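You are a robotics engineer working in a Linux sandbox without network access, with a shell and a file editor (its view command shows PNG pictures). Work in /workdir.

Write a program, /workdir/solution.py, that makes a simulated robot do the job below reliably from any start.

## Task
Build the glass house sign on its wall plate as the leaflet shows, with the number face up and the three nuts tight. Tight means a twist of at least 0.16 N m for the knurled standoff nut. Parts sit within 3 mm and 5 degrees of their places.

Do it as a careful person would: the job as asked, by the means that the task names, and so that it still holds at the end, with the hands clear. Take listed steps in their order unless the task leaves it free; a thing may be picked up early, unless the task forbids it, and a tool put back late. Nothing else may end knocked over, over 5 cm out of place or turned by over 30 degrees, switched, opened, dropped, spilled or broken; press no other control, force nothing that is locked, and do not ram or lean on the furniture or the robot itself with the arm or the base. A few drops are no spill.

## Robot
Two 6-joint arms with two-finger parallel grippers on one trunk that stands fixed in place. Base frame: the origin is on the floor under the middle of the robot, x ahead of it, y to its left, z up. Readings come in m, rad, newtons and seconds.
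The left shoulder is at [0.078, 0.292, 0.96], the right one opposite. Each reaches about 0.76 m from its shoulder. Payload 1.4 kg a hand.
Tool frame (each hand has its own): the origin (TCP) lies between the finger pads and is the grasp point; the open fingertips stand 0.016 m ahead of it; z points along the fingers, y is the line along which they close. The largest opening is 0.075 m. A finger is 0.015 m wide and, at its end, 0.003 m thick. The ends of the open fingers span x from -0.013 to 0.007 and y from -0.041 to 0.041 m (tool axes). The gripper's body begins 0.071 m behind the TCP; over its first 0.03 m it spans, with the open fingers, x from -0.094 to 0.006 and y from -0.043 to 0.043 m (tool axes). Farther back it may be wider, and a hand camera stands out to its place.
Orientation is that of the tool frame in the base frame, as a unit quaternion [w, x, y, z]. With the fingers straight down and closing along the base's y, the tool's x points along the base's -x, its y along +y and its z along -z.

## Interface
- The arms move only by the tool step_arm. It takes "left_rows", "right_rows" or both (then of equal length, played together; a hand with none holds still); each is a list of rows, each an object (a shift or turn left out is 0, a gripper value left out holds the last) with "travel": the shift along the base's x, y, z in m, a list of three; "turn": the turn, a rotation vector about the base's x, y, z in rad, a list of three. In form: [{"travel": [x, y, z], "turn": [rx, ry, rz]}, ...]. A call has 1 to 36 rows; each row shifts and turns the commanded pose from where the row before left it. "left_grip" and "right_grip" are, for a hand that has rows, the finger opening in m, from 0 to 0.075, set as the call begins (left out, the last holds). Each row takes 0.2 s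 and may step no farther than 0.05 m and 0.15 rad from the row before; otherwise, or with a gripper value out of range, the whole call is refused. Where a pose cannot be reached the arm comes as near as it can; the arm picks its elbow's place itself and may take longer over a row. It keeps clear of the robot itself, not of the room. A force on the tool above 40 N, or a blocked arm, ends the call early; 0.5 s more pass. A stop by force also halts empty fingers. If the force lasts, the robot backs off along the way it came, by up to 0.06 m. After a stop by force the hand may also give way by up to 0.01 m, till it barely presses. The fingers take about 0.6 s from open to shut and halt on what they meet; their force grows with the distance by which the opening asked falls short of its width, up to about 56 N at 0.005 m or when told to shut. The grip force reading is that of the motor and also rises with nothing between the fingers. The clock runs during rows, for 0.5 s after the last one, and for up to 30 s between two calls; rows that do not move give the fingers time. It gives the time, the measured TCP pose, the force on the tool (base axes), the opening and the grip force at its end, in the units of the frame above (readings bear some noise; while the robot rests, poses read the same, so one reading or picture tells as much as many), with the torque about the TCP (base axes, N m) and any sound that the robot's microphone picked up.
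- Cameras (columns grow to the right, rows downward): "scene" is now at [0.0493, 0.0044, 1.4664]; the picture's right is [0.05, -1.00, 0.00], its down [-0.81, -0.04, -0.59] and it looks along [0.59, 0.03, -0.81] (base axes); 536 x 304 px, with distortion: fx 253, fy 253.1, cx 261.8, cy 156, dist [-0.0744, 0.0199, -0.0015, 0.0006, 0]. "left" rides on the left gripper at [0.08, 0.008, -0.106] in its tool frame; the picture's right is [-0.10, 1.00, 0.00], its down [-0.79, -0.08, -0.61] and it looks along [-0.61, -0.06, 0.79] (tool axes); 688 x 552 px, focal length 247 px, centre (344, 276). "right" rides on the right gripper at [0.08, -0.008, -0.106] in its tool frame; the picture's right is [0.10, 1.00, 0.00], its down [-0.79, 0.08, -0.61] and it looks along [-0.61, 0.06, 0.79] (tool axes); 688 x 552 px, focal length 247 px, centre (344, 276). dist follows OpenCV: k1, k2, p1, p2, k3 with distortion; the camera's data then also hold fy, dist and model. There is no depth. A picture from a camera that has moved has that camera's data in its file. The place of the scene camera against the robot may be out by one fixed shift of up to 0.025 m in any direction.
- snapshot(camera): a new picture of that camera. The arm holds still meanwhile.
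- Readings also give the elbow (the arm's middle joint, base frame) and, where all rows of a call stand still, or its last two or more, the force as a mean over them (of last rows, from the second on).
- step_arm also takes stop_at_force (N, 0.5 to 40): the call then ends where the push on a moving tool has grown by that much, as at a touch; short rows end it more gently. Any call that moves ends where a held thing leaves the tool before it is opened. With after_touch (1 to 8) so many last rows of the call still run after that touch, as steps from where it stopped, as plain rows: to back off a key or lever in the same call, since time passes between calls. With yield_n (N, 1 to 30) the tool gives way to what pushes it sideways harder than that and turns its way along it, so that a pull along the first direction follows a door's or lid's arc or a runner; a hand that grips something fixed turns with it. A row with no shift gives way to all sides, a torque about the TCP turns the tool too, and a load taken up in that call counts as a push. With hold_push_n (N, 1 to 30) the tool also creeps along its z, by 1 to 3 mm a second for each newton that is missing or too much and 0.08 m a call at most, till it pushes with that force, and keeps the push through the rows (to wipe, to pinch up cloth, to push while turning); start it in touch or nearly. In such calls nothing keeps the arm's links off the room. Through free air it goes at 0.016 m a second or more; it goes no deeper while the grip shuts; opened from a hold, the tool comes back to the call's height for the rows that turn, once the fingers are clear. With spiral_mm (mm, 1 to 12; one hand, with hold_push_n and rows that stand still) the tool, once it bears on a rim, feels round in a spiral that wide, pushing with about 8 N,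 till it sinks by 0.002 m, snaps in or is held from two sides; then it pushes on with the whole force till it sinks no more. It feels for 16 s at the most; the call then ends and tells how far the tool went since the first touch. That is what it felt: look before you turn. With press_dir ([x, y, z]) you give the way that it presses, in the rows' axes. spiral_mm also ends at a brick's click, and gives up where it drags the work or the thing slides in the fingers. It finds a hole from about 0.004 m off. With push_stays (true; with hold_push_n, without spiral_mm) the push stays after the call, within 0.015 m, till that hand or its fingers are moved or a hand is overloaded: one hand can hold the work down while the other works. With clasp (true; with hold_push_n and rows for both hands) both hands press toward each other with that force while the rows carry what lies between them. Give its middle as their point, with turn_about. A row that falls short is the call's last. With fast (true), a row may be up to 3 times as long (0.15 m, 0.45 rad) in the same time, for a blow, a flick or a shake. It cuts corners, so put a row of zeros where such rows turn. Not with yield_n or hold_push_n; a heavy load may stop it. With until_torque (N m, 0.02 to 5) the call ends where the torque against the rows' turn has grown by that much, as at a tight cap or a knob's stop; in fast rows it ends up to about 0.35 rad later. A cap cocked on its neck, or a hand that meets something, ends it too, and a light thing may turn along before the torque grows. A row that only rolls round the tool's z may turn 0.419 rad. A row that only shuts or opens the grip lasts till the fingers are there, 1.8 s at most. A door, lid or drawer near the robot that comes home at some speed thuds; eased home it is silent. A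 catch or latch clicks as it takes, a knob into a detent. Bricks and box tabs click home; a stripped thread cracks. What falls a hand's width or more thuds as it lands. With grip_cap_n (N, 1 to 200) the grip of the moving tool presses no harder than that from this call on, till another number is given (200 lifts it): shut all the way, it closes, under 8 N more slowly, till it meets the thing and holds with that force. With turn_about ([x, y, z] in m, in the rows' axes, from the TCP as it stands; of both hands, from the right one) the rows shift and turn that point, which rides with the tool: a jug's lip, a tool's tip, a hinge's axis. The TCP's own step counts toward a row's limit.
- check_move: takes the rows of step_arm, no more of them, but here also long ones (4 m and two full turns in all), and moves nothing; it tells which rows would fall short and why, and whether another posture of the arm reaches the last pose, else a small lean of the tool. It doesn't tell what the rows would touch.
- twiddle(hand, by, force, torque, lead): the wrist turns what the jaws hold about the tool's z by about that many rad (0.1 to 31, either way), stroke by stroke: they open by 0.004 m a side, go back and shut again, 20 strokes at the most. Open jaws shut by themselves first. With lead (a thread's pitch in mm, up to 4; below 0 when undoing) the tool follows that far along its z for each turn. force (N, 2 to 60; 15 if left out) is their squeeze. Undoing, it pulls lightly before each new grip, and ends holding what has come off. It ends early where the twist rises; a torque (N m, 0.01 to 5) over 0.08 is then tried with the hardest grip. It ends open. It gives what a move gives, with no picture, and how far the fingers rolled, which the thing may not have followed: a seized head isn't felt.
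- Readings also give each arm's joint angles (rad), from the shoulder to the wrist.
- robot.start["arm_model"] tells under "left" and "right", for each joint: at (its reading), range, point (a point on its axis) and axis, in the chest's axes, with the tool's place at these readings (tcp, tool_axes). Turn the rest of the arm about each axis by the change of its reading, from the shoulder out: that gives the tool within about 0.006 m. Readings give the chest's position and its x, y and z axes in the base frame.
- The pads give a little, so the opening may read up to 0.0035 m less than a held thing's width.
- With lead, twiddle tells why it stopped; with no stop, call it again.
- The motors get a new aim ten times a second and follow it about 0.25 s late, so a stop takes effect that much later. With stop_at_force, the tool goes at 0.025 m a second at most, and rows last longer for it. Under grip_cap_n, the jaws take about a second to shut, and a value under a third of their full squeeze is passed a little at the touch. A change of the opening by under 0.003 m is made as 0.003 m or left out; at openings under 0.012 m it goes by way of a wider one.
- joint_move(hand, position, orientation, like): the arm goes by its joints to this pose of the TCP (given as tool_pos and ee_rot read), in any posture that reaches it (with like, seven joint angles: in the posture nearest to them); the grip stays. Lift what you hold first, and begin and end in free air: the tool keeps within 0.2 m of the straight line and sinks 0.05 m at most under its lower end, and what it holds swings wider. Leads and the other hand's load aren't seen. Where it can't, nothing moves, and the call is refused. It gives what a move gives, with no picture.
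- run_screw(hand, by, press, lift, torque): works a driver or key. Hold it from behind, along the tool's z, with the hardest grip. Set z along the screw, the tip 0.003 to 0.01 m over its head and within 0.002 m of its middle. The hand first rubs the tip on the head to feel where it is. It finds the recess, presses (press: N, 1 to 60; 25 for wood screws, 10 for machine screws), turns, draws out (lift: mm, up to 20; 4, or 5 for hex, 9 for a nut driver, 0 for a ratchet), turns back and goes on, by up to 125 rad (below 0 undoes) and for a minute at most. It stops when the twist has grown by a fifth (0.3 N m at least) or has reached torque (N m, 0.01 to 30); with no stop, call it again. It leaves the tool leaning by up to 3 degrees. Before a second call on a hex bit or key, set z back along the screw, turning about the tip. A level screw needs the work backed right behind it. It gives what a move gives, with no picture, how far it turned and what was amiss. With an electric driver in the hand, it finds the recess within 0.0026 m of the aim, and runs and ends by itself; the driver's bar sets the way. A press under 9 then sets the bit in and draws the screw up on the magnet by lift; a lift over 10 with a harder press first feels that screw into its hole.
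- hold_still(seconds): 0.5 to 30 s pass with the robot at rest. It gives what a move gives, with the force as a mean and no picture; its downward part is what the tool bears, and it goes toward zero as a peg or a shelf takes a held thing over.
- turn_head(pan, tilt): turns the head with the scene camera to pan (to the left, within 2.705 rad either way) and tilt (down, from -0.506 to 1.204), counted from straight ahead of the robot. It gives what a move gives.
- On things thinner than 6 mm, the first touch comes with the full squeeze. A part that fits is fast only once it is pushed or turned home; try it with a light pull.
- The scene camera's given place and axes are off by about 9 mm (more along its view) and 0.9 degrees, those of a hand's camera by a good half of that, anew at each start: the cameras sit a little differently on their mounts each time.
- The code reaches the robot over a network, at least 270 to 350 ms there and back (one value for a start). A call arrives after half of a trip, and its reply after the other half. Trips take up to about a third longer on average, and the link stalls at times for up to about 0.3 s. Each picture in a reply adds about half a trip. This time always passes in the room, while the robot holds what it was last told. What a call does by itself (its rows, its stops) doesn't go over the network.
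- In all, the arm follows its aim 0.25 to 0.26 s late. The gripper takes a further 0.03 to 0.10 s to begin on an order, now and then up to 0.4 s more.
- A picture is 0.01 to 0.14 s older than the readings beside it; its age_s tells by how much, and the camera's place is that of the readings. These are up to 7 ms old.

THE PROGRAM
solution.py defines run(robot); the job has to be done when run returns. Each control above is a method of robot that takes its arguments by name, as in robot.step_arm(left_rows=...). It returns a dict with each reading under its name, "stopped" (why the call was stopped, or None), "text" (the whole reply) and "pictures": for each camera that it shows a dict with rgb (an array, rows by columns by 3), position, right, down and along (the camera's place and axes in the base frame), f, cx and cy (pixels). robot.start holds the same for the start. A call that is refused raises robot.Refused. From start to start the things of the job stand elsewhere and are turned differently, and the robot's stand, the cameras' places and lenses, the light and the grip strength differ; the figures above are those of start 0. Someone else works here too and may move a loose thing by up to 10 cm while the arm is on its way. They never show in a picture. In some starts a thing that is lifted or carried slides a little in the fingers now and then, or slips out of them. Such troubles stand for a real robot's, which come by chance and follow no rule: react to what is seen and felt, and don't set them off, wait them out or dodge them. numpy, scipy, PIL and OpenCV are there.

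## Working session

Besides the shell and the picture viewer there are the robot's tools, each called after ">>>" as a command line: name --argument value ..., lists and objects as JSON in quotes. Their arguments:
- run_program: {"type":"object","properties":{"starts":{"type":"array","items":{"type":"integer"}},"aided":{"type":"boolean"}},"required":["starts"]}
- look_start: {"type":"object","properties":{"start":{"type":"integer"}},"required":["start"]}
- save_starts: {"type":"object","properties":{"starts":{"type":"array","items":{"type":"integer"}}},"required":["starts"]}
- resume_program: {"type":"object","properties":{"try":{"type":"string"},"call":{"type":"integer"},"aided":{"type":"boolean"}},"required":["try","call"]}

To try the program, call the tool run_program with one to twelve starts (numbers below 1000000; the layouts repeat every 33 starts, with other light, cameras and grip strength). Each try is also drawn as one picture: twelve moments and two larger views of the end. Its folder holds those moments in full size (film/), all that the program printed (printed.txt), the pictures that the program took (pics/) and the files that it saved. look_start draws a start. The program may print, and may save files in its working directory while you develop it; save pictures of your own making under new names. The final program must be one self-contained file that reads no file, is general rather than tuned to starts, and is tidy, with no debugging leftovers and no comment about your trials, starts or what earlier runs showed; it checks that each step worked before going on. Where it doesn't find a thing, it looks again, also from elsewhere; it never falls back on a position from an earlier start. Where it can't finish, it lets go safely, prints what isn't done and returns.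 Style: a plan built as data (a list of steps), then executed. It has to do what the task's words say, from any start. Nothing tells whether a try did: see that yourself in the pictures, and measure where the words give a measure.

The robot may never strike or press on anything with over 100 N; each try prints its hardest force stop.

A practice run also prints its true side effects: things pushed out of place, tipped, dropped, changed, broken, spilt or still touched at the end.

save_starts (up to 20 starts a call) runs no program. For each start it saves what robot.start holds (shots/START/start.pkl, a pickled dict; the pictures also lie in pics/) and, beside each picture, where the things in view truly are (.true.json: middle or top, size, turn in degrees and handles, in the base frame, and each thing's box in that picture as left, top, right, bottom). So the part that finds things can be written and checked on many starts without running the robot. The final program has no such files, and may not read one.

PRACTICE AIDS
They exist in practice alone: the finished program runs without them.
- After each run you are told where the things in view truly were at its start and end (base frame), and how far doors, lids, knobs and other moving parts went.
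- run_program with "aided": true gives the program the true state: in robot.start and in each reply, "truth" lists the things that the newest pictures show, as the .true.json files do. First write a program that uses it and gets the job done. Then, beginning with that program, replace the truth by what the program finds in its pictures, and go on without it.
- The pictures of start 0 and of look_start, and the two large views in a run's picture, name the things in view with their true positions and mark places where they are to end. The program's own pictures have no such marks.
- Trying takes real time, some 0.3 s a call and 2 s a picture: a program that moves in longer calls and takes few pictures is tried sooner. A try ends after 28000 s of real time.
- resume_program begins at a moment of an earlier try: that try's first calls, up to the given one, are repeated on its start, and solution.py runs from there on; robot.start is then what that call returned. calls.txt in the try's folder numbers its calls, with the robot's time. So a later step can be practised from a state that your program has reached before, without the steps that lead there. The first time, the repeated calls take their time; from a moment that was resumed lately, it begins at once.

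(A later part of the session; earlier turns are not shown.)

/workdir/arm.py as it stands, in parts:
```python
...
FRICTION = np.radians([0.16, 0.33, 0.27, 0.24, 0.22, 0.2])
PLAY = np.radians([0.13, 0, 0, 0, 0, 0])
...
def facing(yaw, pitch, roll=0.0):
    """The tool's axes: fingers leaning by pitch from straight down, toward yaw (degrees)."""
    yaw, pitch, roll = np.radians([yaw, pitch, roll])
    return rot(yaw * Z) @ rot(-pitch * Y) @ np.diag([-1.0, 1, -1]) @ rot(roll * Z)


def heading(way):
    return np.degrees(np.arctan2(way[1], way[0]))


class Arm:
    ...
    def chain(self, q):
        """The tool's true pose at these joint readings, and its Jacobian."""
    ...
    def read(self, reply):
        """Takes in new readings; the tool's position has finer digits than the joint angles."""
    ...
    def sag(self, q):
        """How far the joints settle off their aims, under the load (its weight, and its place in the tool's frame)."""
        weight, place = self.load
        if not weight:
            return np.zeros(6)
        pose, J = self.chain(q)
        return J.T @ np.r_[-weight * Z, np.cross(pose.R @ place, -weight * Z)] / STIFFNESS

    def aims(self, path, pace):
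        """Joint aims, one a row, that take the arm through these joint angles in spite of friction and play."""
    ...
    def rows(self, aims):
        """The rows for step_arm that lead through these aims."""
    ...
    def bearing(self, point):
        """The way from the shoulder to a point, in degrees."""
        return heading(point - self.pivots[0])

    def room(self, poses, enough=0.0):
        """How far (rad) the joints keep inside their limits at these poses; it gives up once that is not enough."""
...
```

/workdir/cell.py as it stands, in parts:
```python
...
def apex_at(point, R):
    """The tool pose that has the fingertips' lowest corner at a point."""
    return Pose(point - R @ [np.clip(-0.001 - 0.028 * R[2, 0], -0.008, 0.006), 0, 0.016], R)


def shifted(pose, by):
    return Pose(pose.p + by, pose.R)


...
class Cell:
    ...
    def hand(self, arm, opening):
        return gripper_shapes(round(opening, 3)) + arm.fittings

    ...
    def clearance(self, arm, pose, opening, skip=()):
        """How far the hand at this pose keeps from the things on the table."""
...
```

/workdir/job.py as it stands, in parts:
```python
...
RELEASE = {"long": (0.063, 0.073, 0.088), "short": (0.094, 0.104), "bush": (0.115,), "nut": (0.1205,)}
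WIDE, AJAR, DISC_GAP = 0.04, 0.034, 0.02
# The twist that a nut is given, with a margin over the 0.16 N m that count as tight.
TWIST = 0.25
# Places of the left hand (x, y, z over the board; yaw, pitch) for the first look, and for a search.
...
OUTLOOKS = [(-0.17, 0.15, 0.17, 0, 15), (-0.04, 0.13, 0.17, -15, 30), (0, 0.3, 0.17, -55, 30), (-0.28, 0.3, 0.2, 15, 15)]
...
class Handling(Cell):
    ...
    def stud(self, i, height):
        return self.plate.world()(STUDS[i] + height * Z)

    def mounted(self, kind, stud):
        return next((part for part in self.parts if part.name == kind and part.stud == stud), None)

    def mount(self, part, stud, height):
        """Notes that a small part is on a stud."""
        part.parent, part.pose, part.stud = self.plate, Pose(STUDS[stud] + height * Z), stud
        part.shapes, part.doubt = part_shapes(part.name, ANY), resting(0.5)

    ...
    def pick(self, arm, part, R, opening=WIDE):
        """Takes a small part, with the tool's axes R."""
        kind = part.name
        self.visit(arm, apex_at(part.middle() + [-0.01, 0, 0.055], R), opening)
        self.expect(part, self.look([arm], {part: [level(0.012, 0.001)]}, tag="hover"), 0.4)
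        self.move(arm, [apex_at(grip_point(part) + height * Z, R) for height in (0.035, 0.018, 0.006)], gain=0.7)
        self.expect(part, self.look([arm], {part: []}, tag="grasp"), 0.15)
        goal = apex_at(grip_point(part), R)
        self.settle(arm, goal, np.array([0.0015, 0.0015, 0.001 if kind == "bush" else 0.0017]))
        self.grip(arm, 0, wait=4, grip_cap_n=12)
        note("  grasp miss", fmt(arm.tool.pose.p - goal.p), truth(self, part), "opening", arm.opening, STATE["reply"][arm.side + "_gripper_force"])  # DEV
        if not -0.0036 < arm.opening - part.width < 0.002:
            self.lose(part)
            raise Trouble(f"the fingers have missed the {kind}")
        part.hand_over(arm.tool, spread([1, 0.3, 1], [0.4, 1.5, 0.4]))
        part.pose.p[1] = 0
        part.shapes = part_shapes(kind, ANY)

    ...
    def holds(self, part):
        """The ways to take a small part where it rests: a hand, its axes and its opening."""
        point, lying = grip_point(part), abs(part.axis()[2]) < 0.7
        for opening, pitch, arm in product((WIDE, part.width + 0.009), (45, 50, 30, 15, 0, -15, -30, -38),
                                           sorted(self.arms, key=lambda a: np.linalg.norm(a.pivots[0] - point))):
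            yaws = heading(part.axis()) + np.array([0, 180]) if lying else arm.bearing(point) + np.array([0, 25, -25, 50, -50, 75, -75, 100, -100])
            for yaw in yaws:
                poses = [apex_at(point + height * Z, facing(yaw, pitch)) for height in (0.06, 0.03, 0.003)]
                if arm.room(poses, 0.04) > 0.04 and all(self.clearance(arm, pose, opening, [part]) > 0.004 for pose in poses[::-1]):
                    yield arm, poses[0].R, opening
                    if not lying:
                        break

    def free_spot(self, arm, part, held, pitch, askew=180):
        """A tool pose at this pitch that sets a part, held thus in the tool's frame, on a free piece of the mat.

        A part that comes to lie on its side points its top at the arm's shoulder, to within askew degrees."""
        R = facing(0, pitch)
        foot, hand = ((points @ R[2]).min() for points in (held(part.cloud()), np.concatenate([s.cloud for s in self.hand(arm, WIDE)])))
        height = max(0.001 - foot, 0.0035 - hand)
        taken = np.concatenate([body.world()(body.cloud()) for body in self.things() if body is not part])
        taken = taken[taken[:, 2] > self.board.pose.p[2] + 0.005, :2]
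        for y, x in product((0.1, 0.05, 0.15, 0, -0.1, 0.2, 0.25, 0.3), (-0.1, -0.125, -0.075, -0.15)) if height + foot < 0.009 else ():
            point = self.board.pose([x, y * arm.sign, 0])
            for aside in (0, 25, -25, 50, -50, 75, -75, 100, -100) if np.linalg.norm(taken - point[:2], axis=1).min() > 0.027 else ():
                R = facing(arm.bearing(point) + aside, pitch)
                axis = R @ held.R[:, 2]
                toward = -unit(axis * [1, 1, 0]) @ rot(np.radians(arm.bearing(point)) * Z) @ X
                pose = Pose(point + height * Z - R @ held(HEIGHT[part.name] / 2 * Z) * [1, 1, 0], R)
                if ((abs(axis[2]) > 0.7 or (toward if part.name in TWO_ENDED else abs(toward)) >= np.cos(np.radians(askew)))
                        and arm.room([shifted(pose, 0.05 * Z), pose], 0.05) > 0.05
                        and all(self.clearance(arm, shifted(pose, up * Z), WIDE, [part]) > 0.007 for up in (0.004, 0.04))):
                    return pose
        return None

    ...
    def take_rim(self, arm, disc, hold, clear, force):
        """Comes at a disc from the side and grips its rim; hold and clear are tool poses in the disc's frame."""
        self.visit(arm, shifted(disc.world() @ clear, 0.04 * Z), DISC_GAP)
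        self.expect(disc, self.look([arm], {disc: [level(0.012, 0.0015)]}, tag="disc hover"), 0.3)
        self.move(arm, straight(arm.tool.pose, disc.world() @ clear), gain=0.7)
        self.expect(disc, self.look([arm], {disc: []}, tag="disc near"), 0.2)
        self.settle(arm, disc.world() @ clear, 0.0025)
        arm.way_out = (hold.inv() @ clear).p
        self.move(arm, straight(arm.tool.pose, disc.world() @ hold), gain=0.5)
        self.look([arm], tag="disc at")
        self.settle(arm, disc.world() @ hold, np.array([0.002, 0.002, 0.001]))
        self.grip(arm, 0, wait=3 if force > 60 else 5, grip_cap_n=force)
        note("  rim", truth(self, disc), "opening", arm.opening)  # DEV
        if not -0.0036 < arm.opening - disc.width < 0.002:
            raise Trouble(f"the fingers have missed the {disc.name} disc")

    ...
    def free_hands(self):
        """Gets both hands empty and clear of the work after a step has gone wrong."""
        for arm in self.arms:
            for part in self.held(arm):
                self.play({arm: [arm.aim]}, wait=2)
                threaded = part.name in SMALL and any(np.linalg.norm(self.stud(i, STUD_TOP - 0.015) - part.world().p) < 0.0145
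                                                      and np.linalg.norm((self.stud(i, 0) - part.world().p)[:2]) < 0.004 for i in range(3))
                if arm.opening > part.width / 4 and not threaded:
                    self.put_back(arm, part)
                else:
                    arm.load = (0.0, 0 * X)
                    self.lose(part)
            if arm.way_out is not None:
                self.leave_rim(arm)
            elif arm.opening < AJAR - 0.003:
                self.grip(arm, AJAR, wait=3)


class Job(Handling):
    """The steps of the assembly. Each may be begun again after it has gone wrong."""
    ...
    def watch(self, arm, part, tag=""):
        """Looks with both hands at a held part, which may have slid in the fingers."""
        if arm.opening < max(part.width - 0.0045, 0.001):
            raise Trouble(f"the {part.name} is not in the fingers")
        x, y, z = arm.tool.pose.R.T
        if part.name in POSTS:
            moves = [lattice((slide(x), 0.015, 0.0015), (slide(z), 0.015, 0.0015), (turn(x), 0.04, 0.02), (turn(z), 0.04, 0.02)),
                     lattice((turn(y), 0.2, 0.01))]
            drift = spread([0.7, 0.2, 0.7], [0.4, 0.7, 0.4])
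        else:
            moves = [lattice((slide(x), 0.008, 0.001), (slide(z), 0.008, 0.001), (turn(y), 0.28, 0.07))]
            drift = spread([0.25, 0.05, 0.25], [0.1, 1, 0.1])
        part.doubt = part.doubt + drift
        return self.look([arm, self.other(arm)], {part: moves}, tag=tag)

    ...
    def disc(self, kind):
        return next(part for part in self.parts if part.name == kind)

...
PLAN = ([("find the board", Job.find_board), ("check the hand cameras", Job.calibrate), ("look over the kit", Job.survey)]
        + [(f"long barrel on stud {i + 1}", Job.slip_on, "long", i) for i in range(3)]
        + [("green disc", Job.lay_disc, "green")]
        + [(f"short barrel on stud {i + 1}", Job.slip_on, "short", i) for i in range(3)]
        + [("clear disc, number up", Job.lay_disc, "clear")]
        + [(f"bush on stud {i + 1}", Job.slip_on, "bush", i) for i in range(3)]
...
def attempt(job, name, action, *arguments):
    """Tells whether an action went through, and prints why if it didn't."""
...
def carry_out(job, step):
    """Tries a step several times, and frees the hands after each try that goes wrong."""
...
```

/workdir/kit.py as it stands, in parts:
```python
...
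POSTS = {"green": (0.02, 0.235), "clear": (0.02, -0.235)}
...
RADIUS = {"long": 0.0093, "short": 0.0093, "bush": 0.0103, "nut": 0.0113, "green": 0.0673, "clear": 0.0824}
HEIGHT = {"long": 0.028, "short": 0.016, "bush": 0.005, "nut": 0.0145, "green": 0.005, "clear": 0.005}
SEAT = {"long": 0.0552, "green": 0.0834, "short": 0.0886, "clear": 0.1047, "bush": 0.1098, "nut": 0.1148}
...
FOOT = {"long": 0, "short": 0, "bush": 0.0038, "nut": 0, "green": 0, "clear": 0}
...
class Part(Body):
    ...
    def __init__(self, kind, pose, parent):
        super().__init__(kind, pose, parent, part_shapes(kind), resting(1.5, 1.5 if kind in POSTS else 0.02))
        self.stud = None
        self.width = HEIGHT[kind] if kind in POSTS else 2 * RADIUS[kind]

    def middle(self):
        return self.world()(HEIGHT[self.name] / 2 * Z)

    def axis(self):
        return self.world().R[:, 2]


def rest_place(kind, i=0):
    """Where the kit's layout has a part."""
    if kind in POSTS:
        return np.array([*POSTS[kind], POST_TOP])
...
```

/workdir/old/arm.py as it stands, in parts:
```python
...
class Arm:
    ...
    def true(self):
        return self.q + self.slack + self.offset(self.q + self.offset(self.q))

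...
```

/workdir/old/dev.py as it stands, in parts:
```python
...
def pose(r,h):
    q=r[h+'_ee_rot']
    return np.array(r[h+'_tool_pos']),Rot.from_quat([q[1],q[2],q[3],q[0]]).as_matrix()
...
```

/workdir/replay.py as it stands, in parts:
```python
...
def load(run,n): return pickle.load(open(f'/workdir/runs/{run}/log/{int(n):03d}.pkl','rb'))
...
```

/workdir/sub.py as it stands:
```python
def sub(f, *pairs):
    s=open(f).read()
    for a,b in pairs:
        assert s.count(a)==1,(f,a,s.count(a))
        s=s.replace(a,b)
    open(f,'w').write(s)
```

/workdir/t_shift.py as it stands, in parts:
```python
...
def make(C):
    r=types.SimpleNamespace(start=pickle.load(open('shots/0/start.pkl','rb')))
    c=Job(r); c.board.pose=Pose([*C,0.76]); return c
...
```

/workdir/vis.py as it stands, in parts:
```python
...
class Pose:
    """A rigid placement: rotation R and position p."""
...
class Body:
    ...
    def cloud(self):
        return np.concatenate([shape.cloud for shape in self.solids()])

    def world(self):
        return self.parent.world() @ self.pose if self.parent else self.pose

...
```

```bash
cd /workdir; python - <<'EOF'
from sub import sub
sub('kit.py',
('''        self.width = HEIGHT[kind] if kind in POSTS else 2 * RADIUS[kind]
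''',''),
('''        return self.world().R[:, 2]
''','''        return self.world().R[:, 2]

    def width(self, R):
        """Its width between the fingers of a tool with these axes."""
        return HEIGHT[self.name] + FOOT[self.name] if abs(self.axis() @ R[:, 1]) > 0.7 else 2 * RADIUS[self.name]
'''))
sub('job.py',
('''        if not -0.0036 < arm.opening - part.width < 0.002:''','''        if not -0.0036 < arm.opening - part.width(R) < 0.002:'''),
('''        part.pose.p[1] = 0
''','''        part.pose.p[1] = (FOOT[kind] - HEIGHT[kind]) / 2 * part.pose.R[1, 2]
'''),
('''        for opening, pitch, arm in product((WIDE, part.width + 0.009), (45, 50, 30, 15, 0, -15, -30, -38),
                                           sorted(self.arms, key=lambda a: np.linalg.norm(a.pivots[0] - point))):
            yaws = heading(part.axis()) + np.array([0, 180]) if lying else arm.bearing(point) + np.array([0, 25, -25, 50, -50, 75, -75, 100, -100])
            for yaw in yaws:
                poses = [apex_at(point + height * Z, facing(yaw, pitch)) for height in (0.06, 0.03, 0.003)]
''','''        for margin, pitch, arm in product((0.02, 0.009), (45, 50, 30, 15, 0, -15, -30, -38),
                                          sorted(self.arms, key=lambda a: np.linalg.norm(a.pivots[0] - point))):
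            yaws = heading(part.axis()) + np.arange(0, 360, 90) if lying else arm.bearing(point) + ASIDE
            for yaw in yaws:
                poses = [apex_at(point + height * Z, facing(yaw, pitch)) for height in (0.06, 0.03, 0.003)]
                opening = part.width(poses[0].R) + margin
'''),
('''for aside in (0, 25, -25, 50, -50, 75, -75, 100, -100) if''','''for aside in ASIDE if'''),
('''WIDE, AJAR, DISC_GAP = 0.04, 0.034, 0.02
''','''WIDE, AJAR, DISC_GAP = 0.04, 0.034, 0.02
ASIDE = np.array([0, 25, -25, 50, -50, 75, -75, 100, -100])
'''),
('''arm.opening - disc.width <''','''arm.opening - HEIGHT[disc.name] <'''),
('''arm.opening > part.width / 4''','''arm.opening > part.width(arm.tool.pose.R) / 4'''),
('''max(part.width - 0.0045, 0.001)''','''max(part.width(arm.tool.pose.R) - 0.0045, 0.001)'''),
)
EOF
export OMP_NUM_THREADS=1; (python t_shift.py 0 | tail -22 | cut -c1-120) ; python t_shift.py 1 | grep -cE "plan shift"; python t_shift.py 2 | grep -B1 -E "no |s$"; grep -h "rim\|opening" runs/015_start1/dev.txt | head -12 | cut -c1-150; grep -n "opening" runs/015_start1/calls.txt | head -3
```

```text
    plan shift right take -8 45 0.0345 put -30 35 [-78.4 -94.9 21.4] [-0.84 -0.55 -0.  ]
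    plan shift right take 30 50 0.0426 put -36 180 [-155.1 4.7 21.1] [ 0.05 -0.05  1.  ]
(0.6, 0) bush [-109.2 35.8 0.0] [ 0. -0. -1.]
    plan shift left take -32 50 0.0406 put -36 100 [-83.3 39.5 21.1] [ 0.62  0.78 -0.07]
    plan shift left take -38 45 0.0288 put 22 35 [-76.8 97.7 22.6] [-0.78  0.62  0.  ]
    plan shift left take -38 50 0.0406 put -38 180 [-156.1 -5.6 21.0] [0.03 0.02 1.  ]
(0.65, 0.1) long [-18.7 -136.4 0.0] [-0.5  0.9  0. ]
     no hand can take the long from where it is 0s
(0.65, 0.1) short [-155.7 166.3 0.0] [-0.3  1.   0. ]
    plan shift left take 105 15 0.038599999999999995 put 14 35 [-73.2 100.4 22.1] [ 0.97  0.24 -0.02]
    plan shift left take 15 50 0.038599999999999995 put -38 180 [-154.5 41.9 21.0] [-0.02 -0.03 -1.  ]
(0.65, 0.1) nut [-36.2 -130.3 0.0] [ 0.3 -1.   0. ]
    plan shift right take 15 45 0.0345 put -30 35 [-148.5 -206.0 21.4] [-0.97 -0.25 -0.  ]
    plan shift left take -165 -38 0.0426 put 52 180 [-85.0 102.0 18.1] [0. 0. 1.]
(0.65, 0.1) nut [-160.0 -81.9 0.0] [ 0. -0. -1.]
    plan shift left take -33 50 0.0426 put -36 100 [-77.1 188.3 21.9] [ 0.17  0.98 -0.07]
    plan shift left take -8 45 0.0345 put -30 35 [-77.2 305.7 21.4] [-0.93 -0.36 -0.  ]
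    plan shift left take 22 50 0.0426 put -38 180 [-154.1 -6.0 21.0] [0.02 0.03 1.  ]
(0.65, 0.1) bush [-144.5 -24.8 0.0] [ 0. -0. -1.]
    plan shift left take -27 50 0.0406 put -34 100 [-107.0 -11.1 21.3] [ 0.53  0.84 -0.1 ]
    plan shift left take -30 45 0.0288 put 32 35 [-77.1 95.7 21.8] [-0.9   0.44  0.  ]
    plan shift left take -22 50 0.0406 put -38 180 [-154.7 -6.8 21.0] [0.02 0.03 1.  ]
29
(0.5, 0.1) nut [-53.9 -54.2 0.0] [1. 0. 0.]
     no hand can take the nut from where it is 0s
  grasp miss [-0.9 1.1 -1.1] true [-130  206   14] y0 t0 opening 0.0186 15.6
  grasp miss [-1.1 1.2 0.3] true [-130  259   14] y-1 t0 opening 0.0182 14.3
  grasp miss [-1.8 0.3 -0.2] true [-130  310   14] y1 t0 opening 0.0179 10.4
  grasp miss [0.8 -1.0 0.5] true [-129   51    8] y-2 t0 opening 0.0179 11.7
  grasp miss [1.7 -0.9 1.0] true [-130  102    8] y0 t0 opening 0.0179 11.2
  grasp miss [0.2 0.1 1.0] true [-130  153    8] y1 t0 opening 0.0179 15.0
  grasp miss [0.3 -0.9 -0.2] true [-130  -50   13] y0 t0 opening 0.0194 15.5
```

```bash
cd /workdir; cat > t_dry.py <<'EOF'
import sys,time,pickle,types,json,glob
import job,cell,devlog
from job import *
V=len(sys.argv)>2
job.note=cell.note=lambda *a: print('   ',*a) if (V or 'TROUBLE' in a or 'unreachable' in a) and ('plan' in a[0] or 'stroke' in a[0][:7] and a[0]=='strokes' or 'TROUBLE' in a or 'unreach' in a[0]) else None
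job.checkpoint=lambda *a:None; job.dump=lambda *a:None
STATE['reply']={'left_gripper_force':0,'right_gripper_force':0}
class Dry(Job):
    high=1; rows=0; worst=1
    def play(self,aims,grips=None,gain=0,wait=0,**o):
        self.rows+=max(len(a.rows(v)) for a,v in aims.items())+wait+5
        for arm,a in aims.items():
            arm.aim=a[-1]; arm.q=a[-1]+arm.sag(a[-1]); arm.tool.pose=arm.chain(arm.q)[0]
            arm.torque=np.array([0,0,0.5 if 'until_torque' in o else 0.1])
            if grips and arm in grips:
                g=grips[arm]
                if g==0:
                    p=min(self.parts,key=lambda p:np.linalg.norm(p.middle()-arm.tool.pose([0,0,.01]))-(RADIUS[p.name] if p.name in POSTS and abs(arm.tool.pose.R[2,1])>.7 else 0)); g=p.width(arm.tool.pose.R)
                arm.opening=g
        return True
    def look(self,arms,seek=None,tag=''): return []
    def expect(self,*a): pass
    def on_stud(self,views,kind,stud):
        h=0.0038 if kind=='bush' and self.high>0 else 0; self.high-=kind=='bush'
        return Match(100,.9,Pose(self.stud(stud,SEAT[kind]+h)))
job.agreement=lambda *a:1
import arm as A
A.FRICTION[:]=0; A.PLAY[:]=0
L=sorted({(x,y) for x in (.5,.55,.6,.65) for y in (-.1,0,.1)})
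for C in L[int(sys.argv[1])::2]:
    r=types.SimpleNamespace(start=pickle.load(open('shots/0/start.pkl','rb')),Refused=ZeroDivisionError)
    c=Dry(r); c.board.pose=Pose([*C,0.76]); t=time.time()
    ok=all(carry_out(c,s) for s in PLAN[2:])
    for o in OUTLOOKS: attempt(c,'outlook',Job.look_out,*o)
    attempt(c,'clear',Job.stand_clear)
    print(C,ok,'sim %.0f cpu %.0f'%(c.rows*.2,time.time()-t))
EOF
export OMP_NUM_THREADS=1; (python t_dry.py 0 > tmp/d0.txt 2>&1 & python t_dry.py 1 > tmp/d1.txt 2>&1; wait); cat tmp/d0.txt tmp/d1.txt | cut -c1-200 | head -70
```

```text
clear disc, number up: no hand can take the clear disc to the studs
    TROUBLE clear disc, number up no hand can take the clear disc to the studs None
clear disc, number up: no hand can take the clear disc to the studs
    TROUBLE clear disc, number up no hand can take the clear disc to the studs None
clear disc, number up: no hand can take the clear disc to the studs
    TROUBLE clear disc, number up no hand can take the clear disc to the studs None
clear disc, number up: no hand can take the clear disc to the studs
    TROUBLE clear disc, number up no hand can take the clear disc to the studs None
(0.5, -0.1) False sim 182 cpu 26
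green disc: no hand can take the green disc to the studs
    TROUBLE green disc no hand can take the green disc to the studs None
green disc: no hand can take the green disc to the studs
    TROUBLE green disc no hand can take the green disc to the studs None
green disc: no hand can take the green disc to the studs
    TROUBLE green disc no hand can take the green disc to the studs None
green disc: no hand can take the green disc to the studs
    TROUBLE green disc no hand can take the green disc to the studs None
(0.5, 0.1) False sim 83 cpu 20
bushes down in the glass: no hand can take the clear disc to the studs
    TROUBLE bushes down in the glass no hand can take the clear disc to the studs None
(0.55, 0) True sim 924 cpu 23
bushes down in the glass: no hand can take the clear disc to the studs
    TROUBLE bushes down in the glass no hand can take the clear disc to the studs None
Traceback (most recent call last):
  File "/workdir/t_dry.py", line 34, in <module>
    for o in OUTLOOKS: attempt(c,'outlook',Job.look_out,*o)
                       ~~~~~~~^^^^^^^^^^^^^^^^^^^^^^^^^^^^^
  File "/workdir/job.py", line 642, in attempt
    action(job, *arguments)
    ~~~~~~^^^^^^^^^^^^^^^^^
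  File "/workdir/cell.py", line 243, in look_out
    self.travel({arm: apex_at(self.board.pose([x, y * arm.sign, z]), facing(yaw * arm.sign, pitch)) for arm in self.arms},
    ~~~~~~~~~~~^^^^^^^^^^^^^^^^^^^^^^^^^^^^^^^^^^^^^^^^^^^^^^^^^^^^^^^^^^^^^^^^^^^^^^^^^^^^^^^^^^^^^^^^^^^^^^^^^^^^^^^^^^^
  File "/workdir/cell.py", line 172, in travel
    aims = {arm: arm.aims(self.overhead(arm, goal), pace) for arm, goal in goals.items()}
                          ~~~~~~~~~~~~~^^^^^^^^^^^
  File "/workdir/cell.py", line 159, in overhead
    first, last = arm.now(), self.route(arm, [goal], NEUTRAL)[0]
                             ~~~~~~~~~~^^^^^^^^^^^^^^^^^^^^^^
  File "/workdir/cell.py", line 113, in route
    note("unreachable", pose.p, q)  # DEV
    ~~~~^^^^^^^^^^^^^^^^^^^^^^^^^^
  File "/workdir/t_dry.py", line 5, in <lambda>
    job.note=cell.note=lambda *a: print('   ',*a) if (V or 'TROUBLE' in a or 'unreachable' in a) and ('plan' in a[0] or 'stroke' in a[0][:7] and a[0]=='strokes' or 'TROUBLE' in a or 'unreach' in a[0])
                                                           ^^^^^^^^^^^^^^
ValueError: The truth value of an array with more than one element is ambiguous. Use a.any() or a.all()
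green disc: no hand can take the green disc to the studs
    TROUBLE green disc no hand can take the green disc to the studs None
green disc: no hand can take the green disc to the studs
    TROUBLE green disc no hand can take the green disc to the studs None
green disc: no hand can take the green disc to the studs
    TROUBLE green disc no hand can take the green disc to the studs None
green disc: no hand can take the green disc to the studs
    TROUBLE green disc no hand can take the green disc to the studs None
(0.5, 0) False sim 82 cpu 18
bushes down in the glass: no hand can take the clear disc to the studs
    TROUBLE bushes down in the glass no hand can take the clear disc to the studs None
(0.55, -0.1) True sim 946 cpu 20
green disc: no hand can take the green disc to the studs
    TROUBLE green disc no hand can take the green disc to the studs None
green disc: no hand can take the green disc to the studs
    TROUBLE green disc no hand can take the green disc to the studs None
green disc: no hand can take the green disc to the studs
    TROUBLE green disc no hand can take the green disc to the studs None
green disc: no hand can take the green disc to the studs
    TROUBLE green disc no hand can take the green disc to the studs None
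(0.55, 0.1) False sim 82 cpu 24
bushes down in the glass: no hand can take the clear disc to the studs
```

```bash
cd /workdir; sed -i "s/^job.note=cell.note=.*/job.note=cell.note=lambda *a: print('   ',*a) if a[0]=='unreachable' or V and a[0].split()[0] in ('plan','strokes') else None/" t_dry.py; cat > t_disc.py <<'EOF'
from t_shift import *
for C,kind in (((.5,0),'green'),((.5,.1),'green'),((.5,-.1),'clear'),((.55,0),'bush')):
    c=make(C)
    order=['long','green','short','clear','bush']
    for p in c.parts:
        if p.name in order[:order.index(kind)+(kind=='bush')]:
            if p.name in POSTS: p.parent,p.pose=c.plate,Pose(SEAT[p.name]*Z)
            else: c.mount(p,next(i for i in range(3) if not c.mounted(p.name,i)),SEAT[p.name])
    kind='clear' if kind=='bush' else kind
    disc=c.disc(kind); source, goal = disc.world(), c.plate.world() @ Pose(SEAT[kind] * Z)
    rows=[]
    for arm in c.arms:
      for yaw in range(-80,81,10):
        for aside in (0,20,-20,40,-40,60,-60,80,-80):
          for roll in (-90,90):
            R=facing(yaw,90,roll); inward = rot(np.radians(yaw + aside) * Z) @ X
            hold = Pose(HEIGHT[kind] / 2 * Z - (RADIUS[kind] - 0.014) * inward - R @ [-0.003, 0, 0.008], R)
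            clear = shifted(hold, -0.036 * inward)
            r=[arm.room([goal@hold,shifted(goal@hold,.06*Z)],-.1)]
            if r[0]<-0.1: continue
            r+=[arm.room([p]) for p in (goal@clear,source@clear,source@hold)]
            if min(r)<-0.3: continue
            g=[c.clearance(arm, goal @ hold, 0.016, [disc]),c.clearance(arm, goal @ clear, DISC_GAP, [disc]),c.clearance(arm, source @ hold, DISC_GAP, [disc]),c.clearance(arm, source @ clear, DISC_GAP)]
            rows.append((min(min(r)/0.05,min(g)/0.005),arm.side,yaw,aside,roll,np.round(r,2),np.round(np.array(g)*1e3,1)))
    print(C,kind,len(rows))
    for r in sorted(rows,key=lambda r:-r[0])[:5]: print('  ',*r[1:])
EOF
export OMP_NUM_THREADS=1; python t_disc.py; grep -h "plan green\|plan clear" runs/01[345]*/dev.txt
```

```text
(0.5, 0) green 69
   left 30 40 90 [-0.01 -0.06 -0.   -0.05] [-1.7 -2.9  1.7 -7.1]
   left -60 -80 90 [-0.04  0.03  0.07 -0.05] [-7.5 14.5  3.7  7.5]
   left -70 -80 -90 [0.24 0.21 0.02 0.03] [-9.7 -9.7  9.7 11.6]
   left -70 -80 90 [0.05 0.14 0.03 0.05] [-1.5 -9.7  3.7  7.5]
   left -60 -60 -90 [0.11 0.15 0.1  0.15] [-9.7 -9.7  6.1  7.8]
(0.5, 0.1) green 78
   right 60 -60 90 [ 0.05 -0.06  0.13  0.08] [ 0.6 22.8  9.9  0.5]
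   right 50 -60 90 [ 0.01 -0.07  0.11  0.08] [ 7.  22.9  9.8  0.5]
   right 40 60 -90 [ 0.   -0.06  0.13  0.06] [-8.2 16.3 -3.4 -3.8]
   right 50 60 -90 [ 0.02 -0.02  0.13  0.08] [-2.9 -2.3  2.6 -8.8]
   right 70 -80 -90 [-0.01 -0.09  0.11  0.08] [11.5 23.3  0.5  0.5]
(0.5, -0.1) clear 91
   right 50 80 90 [0.08 0.17 0.11 0.13] [ 2.   6.9 17.5 11.4]
   right 50 60 90 [0.01 0.07 0.05 0.09] [ 1.6  1.6 17.5  8.1]
   left -40 60 -90 [ 0.03 -0.02  0.08  0.05] [-0.1 26.8  2.  -0.5]
   right 60 80 90 [ 0.21  0.25 -0.02 -0.01] [ 1.4 11.6 17.5 11. ]
   right 40 80 90 [-0.04  0.02  0.22  0.18] [ 1.5  1.6 17.5 10.9]
(0.55, 0) clear 354
   left 10 0 90 [0.25 0.23 0.23 0.25] [ 6.5 28.7  4.5 13.3]
   right -20 0 90 [0.15 0.12 0.12 0.15] [ 6.5 28.8  4.5 13.5]
   right -20 0 -90 [0.2  0.12 0.12 0.2 ] [ 6.5 28.6  4.5 13.2]
   left -80 0 90 [0.12 0.08 0.08 0.12] [ 6.5 15.1  4.5 13.7]
   right -10 0 -90 [0.25 0.23 0.23 0.25] [ 6.5 27.9  4.5 13. ]
plan green left -50 -40 -90 0.27
plan green left -45 -100 -90 0.0
plan clear right 65 60 90 0.04
plan green left -50 -40 -90 0.25
plan green left -45 -100 -90 0.09
```

```bash
cd /workdir; cat > t_disc.py <<'EOF'
from t_shift import *
def way(c,arm,disc,place,hold,inward,need):
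    best=(-9,None)
    for angle in (0,30,-30,60,-60):
        for distance in (0.024,0.03,0.036,0.044,0.055,0.07):
            clear=shifted(hold,-distance*rot(np.radians(angle)*Z)@inward)
            if gap(c.hand(arm,0),clear.inv()(disc.cloud()))>need:
                r=arm.room([place@clear]); g=c.clearance(arm,place@clear,DISC_GAP,[disc])
                best=max(best,(min(r/0.05+1,g/0.005),(angle,distance,round(r,2),round(g*1e3,1))))
                break
    return best
cases=(((.5,0),'green'),((.5,.1),'green'),((.5,-.1),'clear'),((.55,.1),'green'),((.5,-.1),'green'),((.5,.05),'green'),((.5,0),'clear'),((.5,.1),'clear'))
for C,kind in cases[int(sys.argv[1])::2]:
    c=make(C)
    order=['long','green','short','clear','bush']
    for p in c.parts:
        if p.name in order[:order.index(kind)+(kind=='bush')]:
            if p.name in POSTS: p.parent,p.pose=c.plate,Pose(SEAT[p.name]*Z)
            else: c.mount(p,next(i for i in range(3) if not c.mounted(p.name,i)),SEAT[p.name])
    disc=c.disc(kind); source, goal = disc.world(), c.plate.world() @ Pose(SEAT[kind] * Z)
    rows=[]
    for arm in c.arms:
      for yaw in range(-90,91,5):
        for aside in range(-120,121,10):
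          for roll in (-90,90):
            R=facing(yaw,90,roll); inward = rot(np.radians(yaw + aside) * Z) @ X
            hold = Pose(HEIGHT[kind] / 2 * Z - (RADIUS[kind] - 0.014) * inward - R @ [-0.003, 0, 0.008], R)
            r=arm.room([goal@hold,source@hold,shifted(goal@hold,.06*Z)],-.05)
            if r<-0.05: continue
            g=[c.clearance(arm, goal @ hold, 0.016, [disc]),c.clearance(arm, source @ hold, DISC_GAP, [disc])]
            if min(g)<0.001: continue
            a,b=way(c,arm,disc,source,hold,inward,0.01),way(c,arm,disc,goal,hold,inward,0.007)
            rows.append((min(r/0.05+1,min(g)/0.005,a[0],b[0]),arm.side,yaw,aside,roll,round(r,2),np.round(np.array(g)*1e3,1),a[1],b[1]))
    print(C,kind,len(rows))
    for r in sorted(rows,key=lambda r:-r[0])[:4]: print('  ',*r[1:])
EOF
export OMP_NUM_THREADS=1; (python t_disc.py 0 > tmp/d0.txt 2>&1 & python t_disc.py 1 > tmp/d1.txt 2>&1; wait); cat tmp/d0.txt tmp/d1.txt | sed 's/np.float64//g' | cut -c1-200; python - <<'EOF'
import json,glob
L={}
for s in range(33):
    for f in glob.glob(f'/workdir/shots/{s}/pics/*scene*.true.json'):
        T=json.load(open(f)); T=T if isinstance(T,list) else T.get('things',T)
        for t in T:
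            if 'plate' in t['name']: L.setdefault((round(t['centre'][0]-0.012,2),round(t['centre'][1],2)),[]).append(s)
print(sorted(L.items()))
EOF
```

```text
(0.5, 0) green 20
   left -70 -60 90 -0.0 [7.  9.8] (-30, 0.055, 0.0, 17.5) (30, 0.036, -0.01, 5.5)
   left -70 -70 90 0.02 [3.4 7.5] (-30, 0.07, 0.04, 9.0) (60, 0.044, -0.04, 11.9)
   left -35 -100 -90 -0.04 [6.3 9.7] (0, 0.036, 0.07, 17.5) (0, 0.036, 0.02, 0.1)
   left -35 -110 -90 -0.03 [3.4 7.3] (30, 0.044, 0.08, 17.5) (30, 0.036, 0.0, -0.8)
(0.5, -0.1) clear 31
   right 55 60 90 0.02 [ 4.2 17.5] (60, 0.055, 0.06, 17.5) (60, 0.055, 0.26, 11.6)
   left -5 -70 -90 -0.02 [2.8 9.5] (0, 0.044, 0.17, 3.4) (-60, 0.055, -0.01, 20.2)
   right 55 70 90 0.04 [ 2.8 17.5] (30, 0.044, 0.05, 17.5) (60, 0.055, 0.25, 11.6)
   left 0 -70 -90 0.01 [2.7 7.3] (-30, 0.044, 0.14, 9.5) (-60, 0.055, -0.01, 20.9)
(0.5, -0.1) green 24
   left -75 -50 90 0.01 [ 9.7 10.4] (-30, 0.044, 0.1, 17.5) (60, 0.044, 0.03, 11.9)
   left -75 -60 90 0.03 [4.4 9.9] (-30, 0.055, 0.13, 17.5) (60, 0.044, 0.08, 4.4)
   left -80 -30 90 0.02 [4.3 9.3] (-60, 0.055, 0.01, 17.5) (30, 0.036, 0.06, 4.3)
   left -70 -70 90 -0.01 [3.4 7.5] (0, 0.044, 0.12, 17.5) (60, 0.044, 0.07, 11.9)
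(0.5, 0) clear 50
   right 65 40 90 0.02 [ 5.1 17.1] (60, 0.055, 0.03, 23.5) (60, 0.055, 0.24, 11.6)
   right 60 50 90 0.11 [ 4.6 17.5] (60, 0.055, 0.13, 20.0) (60, 0.055, 0.25, 11.6)
   right 65 50 90 0.04 [ 4.5 16.4] (60, 0.055, 0.06, 17.5) (60, 0.055, 0.23, 11.6)
   right 55 60 90 0.1 [ 4.2 17.5] (30, 0.044, 0.18, 23.5) (60, 0.055, 0.25, 11.6)
(0.5, 0.1) green 35
   right 55 -60 90 0.02 [3.6 9.9] (-30, 0.055, 0.08, 7.6) (-30, 0.044, -0.02, 21.1)
   right 65 -80 -90 -0.01 [12.   9.2] (0, 0.036, 0.09, 3.0) (-30, 0.036, -0.01, 21.1)
   right 45 -50 90 -0.02 [12.4 10.5] (-30, 0.044, 0.09, 3.3) (-60, 0.07, 0.06, 23.3)
   right 50 -40 90 -0.03 [9.4 9.1] (-60, 0.055, 0.08, 9.2) (-60, 0.055, -0.03, 23.3)
(0.55, 0.1) green 41
   left -55 -40 -90 0.06 [5.  6.7] (-60, 0.055, 0.07, 18.1) (60, 0.044, 0.01, 4.4)
   left -35 -90 -90 0.03 [ 7.5 10.6] (60, 0.055, 0.23, 17.5) (-30, 0.036, 0.15, 3.6)
   left -30 -90 -90 -0.02 [ 4.5 10.5] (60, 0.055, 0.18, 17.5) (0, 0.03, 0.03, 2.9)
   left -60 -50 90 -0.02 [ 2.7 10. ] (-30, 0.044, -0.02, 17.5) (-30, 0.036, 0.07, 19.1)
(0.5, 0.05) green 15
   right 15 -50 90 -0.05 [ 4.1 10.1] (60, 0.055, 0.15, 0.5) (-60, 0.07, 0.17, 18.6)
   left -40 -110 -90 -0.02 [3.  7.2] (60, 0.055, 0.17, 17.5) (30, 0.036, 0.03, -4.1)
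   left -40 -100 -90 -0.04 [6.7 9.7] (60, 0.055, 0.13, 17.5) (0, 0.036, 0.04, -6.5)
   right 80 -110 -90 -0.02 [2.7 6.1] (60, 0.055, 0.19, 0.5) (30, 0.036, -0.13, 22.1)
(0.5, 0.1) clear 86
   right 75 20 90 0.05 [ 5.9 22.5] (60, 0.055, 0.02, 36.5) (60, 0.055, 0.21, 5.6)
   right 70 30 90 0.14 [ 5.5 18.4] (60, 0.055, 0.12, 32.0) (60, 0.055, 0.22, 11.6)
   right 75 30 90 0.06 [ 5.5 19. ] (60, 0.07, 0.04, 22.8) (60, 0.055, 0.19, 8.5)
   right 65 40 90 0.16 [ 5.1 17.1] (60, 0.055, 0.21, 23.5) (60, 0.055, 0.22, 11.6)
[((0.5, 0.0), [1, 19, 22, 27]), ((0.5, 0.1), [26]), ((0.55, 0.0), [2, 12]), ((0.55, 0.05), [7, 9, 11]), ((0.6, -0.05), [20]), ((0.6, 0.0), [0, 13, 14, 21, 29]), ((0.6, 0.05), [8, 16]), ((0.6, 0.1), [6]), ((0.65, 0.1), [31])]
```

```bash
cd /workdir; python - <<'EOF'
s=open('t_disc.py').read()
s=s[:s.index("cases=")]+'''
cases=(((.5,0),'green'),((.5,.1),'green'))
for C,kind in cases[int(sys.argv[1])::2]:
    c=make(C)
    for p in c.parts:
        if p.name=='long': c.mount(p,next(i for i in range(3) if not c.mounted(p.name,i)),SEAT[p.name])
    disc=c.disc(kind); source, goal = disc.world(), c.plate.world() @ Pose(SEAT[kind] * Z)
    for name,place in (('goal',goal),('source',source)):
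      rows=[]
      for arm in c.arms:
        for yaw in range(-90,91,5):
          for aside in range(-120,121,10):
            for roll in (-90,90):
              R=facing(yaw,90,roll); inward = rot(np.radians(yaw + aside) * Z) @ X
              hold = Pose(HEIGHT[kind] / 2 * Z - (RADIUS[kind] - 0.014) * inward - R @ [-0.003, 0, 0.008], R)
              r=arm.room([place@hold,shifted(place@hold,.06*Z)],0)
              if r<0: continue
              g=c.clearance(arm, place @ hold, 0.016, [disc])
              if g<0.003: continue
              b=way(c,arm,disc,place,hold,inward,0.007)
              rows.append((min(r/0.05+1,g/0.005,b[0]),arm.side,yaw,aside,roll,round(r,2),round(g*1e3,1),b[1]))
      print(C,name,len(rows))
      for side in ('left','right'):
        for r in sorted([r for r in rows if r[1]==side],key=lambda r:-r[0])[:5]: print('  ',*r[1:])
'''
open('t_disc2.py','w').write(s)
EOF
export OMP_NUM_THREADS=1; (python t_disc2.py 0 > tmp/d0.txt 2>&1 & python t_disc2.py 1 > tmp/d1.txt 2>&1; wait); cat tmp/d0.txt tmp/d1.txt | sed 's/np.float64//g' | cut -c1-200; python -c "
import pickle,numpy as np
s=pickle.load(open('shots/0/start.pkl','rb'));print(np.round(s['arm_model']['left']['range'],2).tolist(), np.round(s['arm_model']['left']['point'],3).tolist())"; grep -A45 "plan green" runs/015_start1/dev.txt | grep -vE "^look" | cut -c1-160
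```

```text
(0.5, 0) goal 131
   left 10 0 90 0.17 19.3 (30, 0.036, 0.19, 23.3)
   left 15 -20 90 0.18 19.0 (30, 0.036, 0.16, 23.3)
   left 15 -10 90 0.21 19.0 (0, 0.03, 0.17, 23.3)
   left 10 -10 90 0.14 19.5 (60, 0.055, 0.23, 23.3)
   left 15 0 90 0.23 18.7 (0, 0.03, 0.16, 23.3)
   right -10 0 -90 0.17 19.4 (-60, 0.055, 0.23, 24.3)
   right -15 20 -90 0.18 19.0 (-30, 0.036, 0.16, 24.3)
   right -10 10 -90 0.14 19.6 (-60, 0.055, 0.23, 23.5)
   right -15 10 -90 0.21 18.9 (0, 0.03, 0.17, 23.3)
   right -15 0 -90 0.23 18.6 (0, 0.03, 0.16, 23.3)
(0.5, 0) source 356
   left -60 -90 -90 0.2 10.6 (30, 0.036, 0.15, 17.5)
   left -50 -90 -90 0.13 10.6 (60, 0.055, 0.16, 23.5)
   left -45 -90 -90 0.06 10.5 (30, 0.036, 0.14, 17.5)
   left -65 -90 -90 0.13 10.5 (0, 0.03, 0.12, 17.5)
   left -55 -90 -90 0.19 10.5 (60, 0.055, 0.17, 23.5)
   right 10 0 -90 0.09 11.5 (0, 0.03, 0.12, 17.5)
   right 15 0 -90 0.13 11.5 (0, 0.03, 0.15, 17.5)
   right 35 -90 -90 0.1 10.6 (60, 0.055, 0.15, 17.5)
   right 40 -90 -90 0.13 10.5 (60, 0.055, 0.18, 17.5)
   right -5 90 90 0.17 10.5 (30, 0.036, 0.19, 10.5)
(0.5, 0.1) goal 200
   left 25 0 90 0.09 11.8 (30, 0.036, 0.09, 19.8)
   left 25 -10 90 0.05 17.5 (60, 0.055, 0.08, 21.8)
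   left 20 10 90 0.05 8.6 (60, 0.055, 0.19, 16.6)
   left 30 -10 90 0.09 14.1 (-30, 0.036, 0.03, 23.3)
   left 25 -20 90 0.03 17.7 (60, 0.044, 0.1, 21.2)
   right -5 0 -90 0.21 19.7 (30, 0.036, 0.23, 24.3)
   right -5 10 -90 0.21 19.7 (-30, 0.036, 0.21, 24.3)
   right 0 -10 -90 0.22 19.7 (0, 0.036, 0.22, 25.0)
   right 0 0 -90 0.22 19.7 (-30, 0.036, 0.22, 24.3)
   right 5 -10 -90 0.23 19.7 (0, 0.036, 0.24, 27.7)
(0.5, 0.1) source 124
   left -50 -90 -90 0.16 10.6 (0, 0.03, 0.15, 17.5)
   left -35 -90 -90 0.08 10.6 (30, 0.036, 0.16, 17.5)
   left -40 -90 -90 0.15 10.5 (60, 0.055, 0.19, 18.6)
   left -45 -90 -90 0.21 10.5 (60, 0.055, 0.13, 22.5)
   left -55 -90 -90 0.09 10.5 (-30, 0.036, 0.11, 17.5)
   right 50 -60 90 0.08 9.8 (-30, 0.044, 0.05, 10.5)
   right 10 80 90 0.05 9.7 (-30, 0.044, 0.15, 10.5)
   right 50 -40 90 0.12 9.1 (-60, 0.055, 0.08, 9.2)
   right 40 -50 90 0.08 10.5 (-30, 0.036, 0.05, 8.2)
   right 15 70 90 0.09 7.9 (-30, 0.044, 0.17, 9.3)
[[-2.58, 3.02], [-1.54, 2.06], [0.0, 0.0], [0.03, 3.05], [-1.54, 1.54], [0.03, 3.11], [-2.06, 2.06]] [[0.06, 0.3, -0.041], [0.078, 0.292, 0.0], [0.078, 0.292, 0.0], [0.095, 0.285, 0.263], [0.322, 0.186, 0.307], [0.359, 0.17, 0.233], [0.322, 0.186, 0.198]]
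plan green left -45 -100 -90 0.0
  settle left [-3.6 1.0 -2.3] [-1.1 1.9 -1.1]
  settle left [0.7 2.2 3.6] [1.1 2.2 0.9] [0.6 1.1 0.8]
  at [19.1 234.5 59.5 ; -0.0 0.2 -0.0] true [ 20 235  62] y-90 t0 bias [ 0.12  0.19 -0.06 -0.07 -0.02  0.01] tau [0. 0. 0. 0. 0. 0.] plate [-0.4 0.9 0.4 ; 0.0 -
  up [18.7 234.5 97.6 ; -0.2 0.8 0.0] true [ 19 235 100] y-90 t1 bias [ 0.12  0.29  0.09  0.23 -0.02  0.01] tau [ 0.      0.6944  0.2976  0.1228  0.0059 -0.1624
  watch right 85 0.22 0 45
  over [2.0 0.3 152.2 ; 0.2 -0.0 0.3] true [  1  -1 154] y-90 t0 bias [ 0.12  0.34 -0.13  0.54 -0.   -0.03] tau [ 0.      0.8475  0.5109  0.3065  0.0007 -0.1623
  feed [1.9 -0.4 4.5] [1.9 -0.4 5.1] [1.9 -0.4 4.7] pressed 0.0 seen 0.91 true [  2  -1 131] y-90 t0
  feed [1.5 0.1 6.4] [1.3 -0.2 6.1] [1.7 -0.2 6.0] pressed 0.0 seen 0.91 true [  1  -1 132] y-90 t0
  feed [-1.1 1.2 3.0] [-1.4 0.7 2.8] [-0.8 0.7 2.7] pressed 0.0 seen 0.91 true [ -2   0 129] y-90 t0
  feed [-0.8 1.1 1.6] [-1.1 0.6 1.7] [-0.4 0.6 1.7] pressed 0.0 seen 0.92 true [ -1   0 128] y-90 t0
  feed [-0.1 -0.2 -4.7] [-0.2 -0.3 -4.2] [-0.0 -0.3 -4.1] pressed 0.0 seen 0.90 true [ -1  -1 122] y-90 t0
  low [-0.6 -0.4 90.8 ; 0.2 0.5 -0.5] true [-1 -1 94] y-91 t0 bias [ 0.16 -0.   -0.35  1.48  0.09 -0.42] tau [ 0.      0.8437  0.4473  0.3016  0.0011 -0.1623] p
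  low [1.1 0.4 88.8 ; 0.2 0.7 0.2] true [ 1  0 92] y-90 t0 bias [ 0.15 -0.13 -0.41  1.69  0.09 -0.42] tau [ 0.      0.8453  0.4471  0.3028  0.0021 -0.1624] plat
  low [1.0 0.0 87.2 ; 0.2 0.8 -0.0] true [ 1  0 91] y-91 t0 bias [ 0.09 -0.26 -0.57  2.02 -0.12 -0.42] tau [ 0.      0.8457  0.4458  0.301   0.0019 -0.1624] pla
   !! 201.4 ['left hand out of reach, approached as far as the arm can: row 1 (row 1: joint 4 at its end (1 is at the shoulder); short by 0.006 m and 0.0 rad)']
  low [1.0 -0.0 87.1 ; 0.3 0.8 0.3] true [ 1  0 91] y-91 t0 bias [ 0.09 -0.26 -0.57  2.02 -0.12 -0.42] tau [ 0.      0.8459  0.446   0.3011  0.0018 -0.1624] pla
  low [0.3 0.0 85.0 ; 0.8 0.9 -0.6] true [ 0  0 89] y-91 t1 bias [ 0.09 -0.48 -0.53  1.35 -0.27 -0.32] tau [ 0.      0.8443  0.4447  0.2989  0.004  -0.1623] pla
   !! 207.5 ['left hand out of reach, approached as far as the arm can: row 2 (row 2: joint 4 at its end (1 is at the shoulder); short by 0.006 m and 0.017 rad)
  down [0.4 0.6 83.5 ; 0.8 1.3 -0.0] true [ 0  0 87] y-91 t1 bias [ 0.09 -0.48 -0.53  1.35 -0.27 -0.32] tau [0. 0. 0. 0. 0. 0.] plate [-0.2 0.2 0.5 ; -0.0 -0.1 
  sprang [0.1 -0.0 4.1 ; -0.4 -1.1 0.0]
  settle left [-0.1 0.0 -4.1] [-0.1 0.2 -4.1] [-0.7 0.5 -1.1]
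  out [0.4 1.2 5.7 ; -1.0 -1.3 0.3]
  done [2.4 1.8 83.4 ; -0.0 0.0 0.2] true [ 2  2 86] y-90 t0 bias [ 0.05 -0.16 -0.37 -1.64 -0.08  0.53] tau [0. 0. 0. 0. 0. 0.] plate [-0.1 0.1 0.5 ; -0.0 -0.1 
=== 06: calls 166 sim 215.5 real 823 cpu 34 move 568 pic 221/96
## 7 slip_on short 0
plan short 0 left 45 -40 -32 0.094
```

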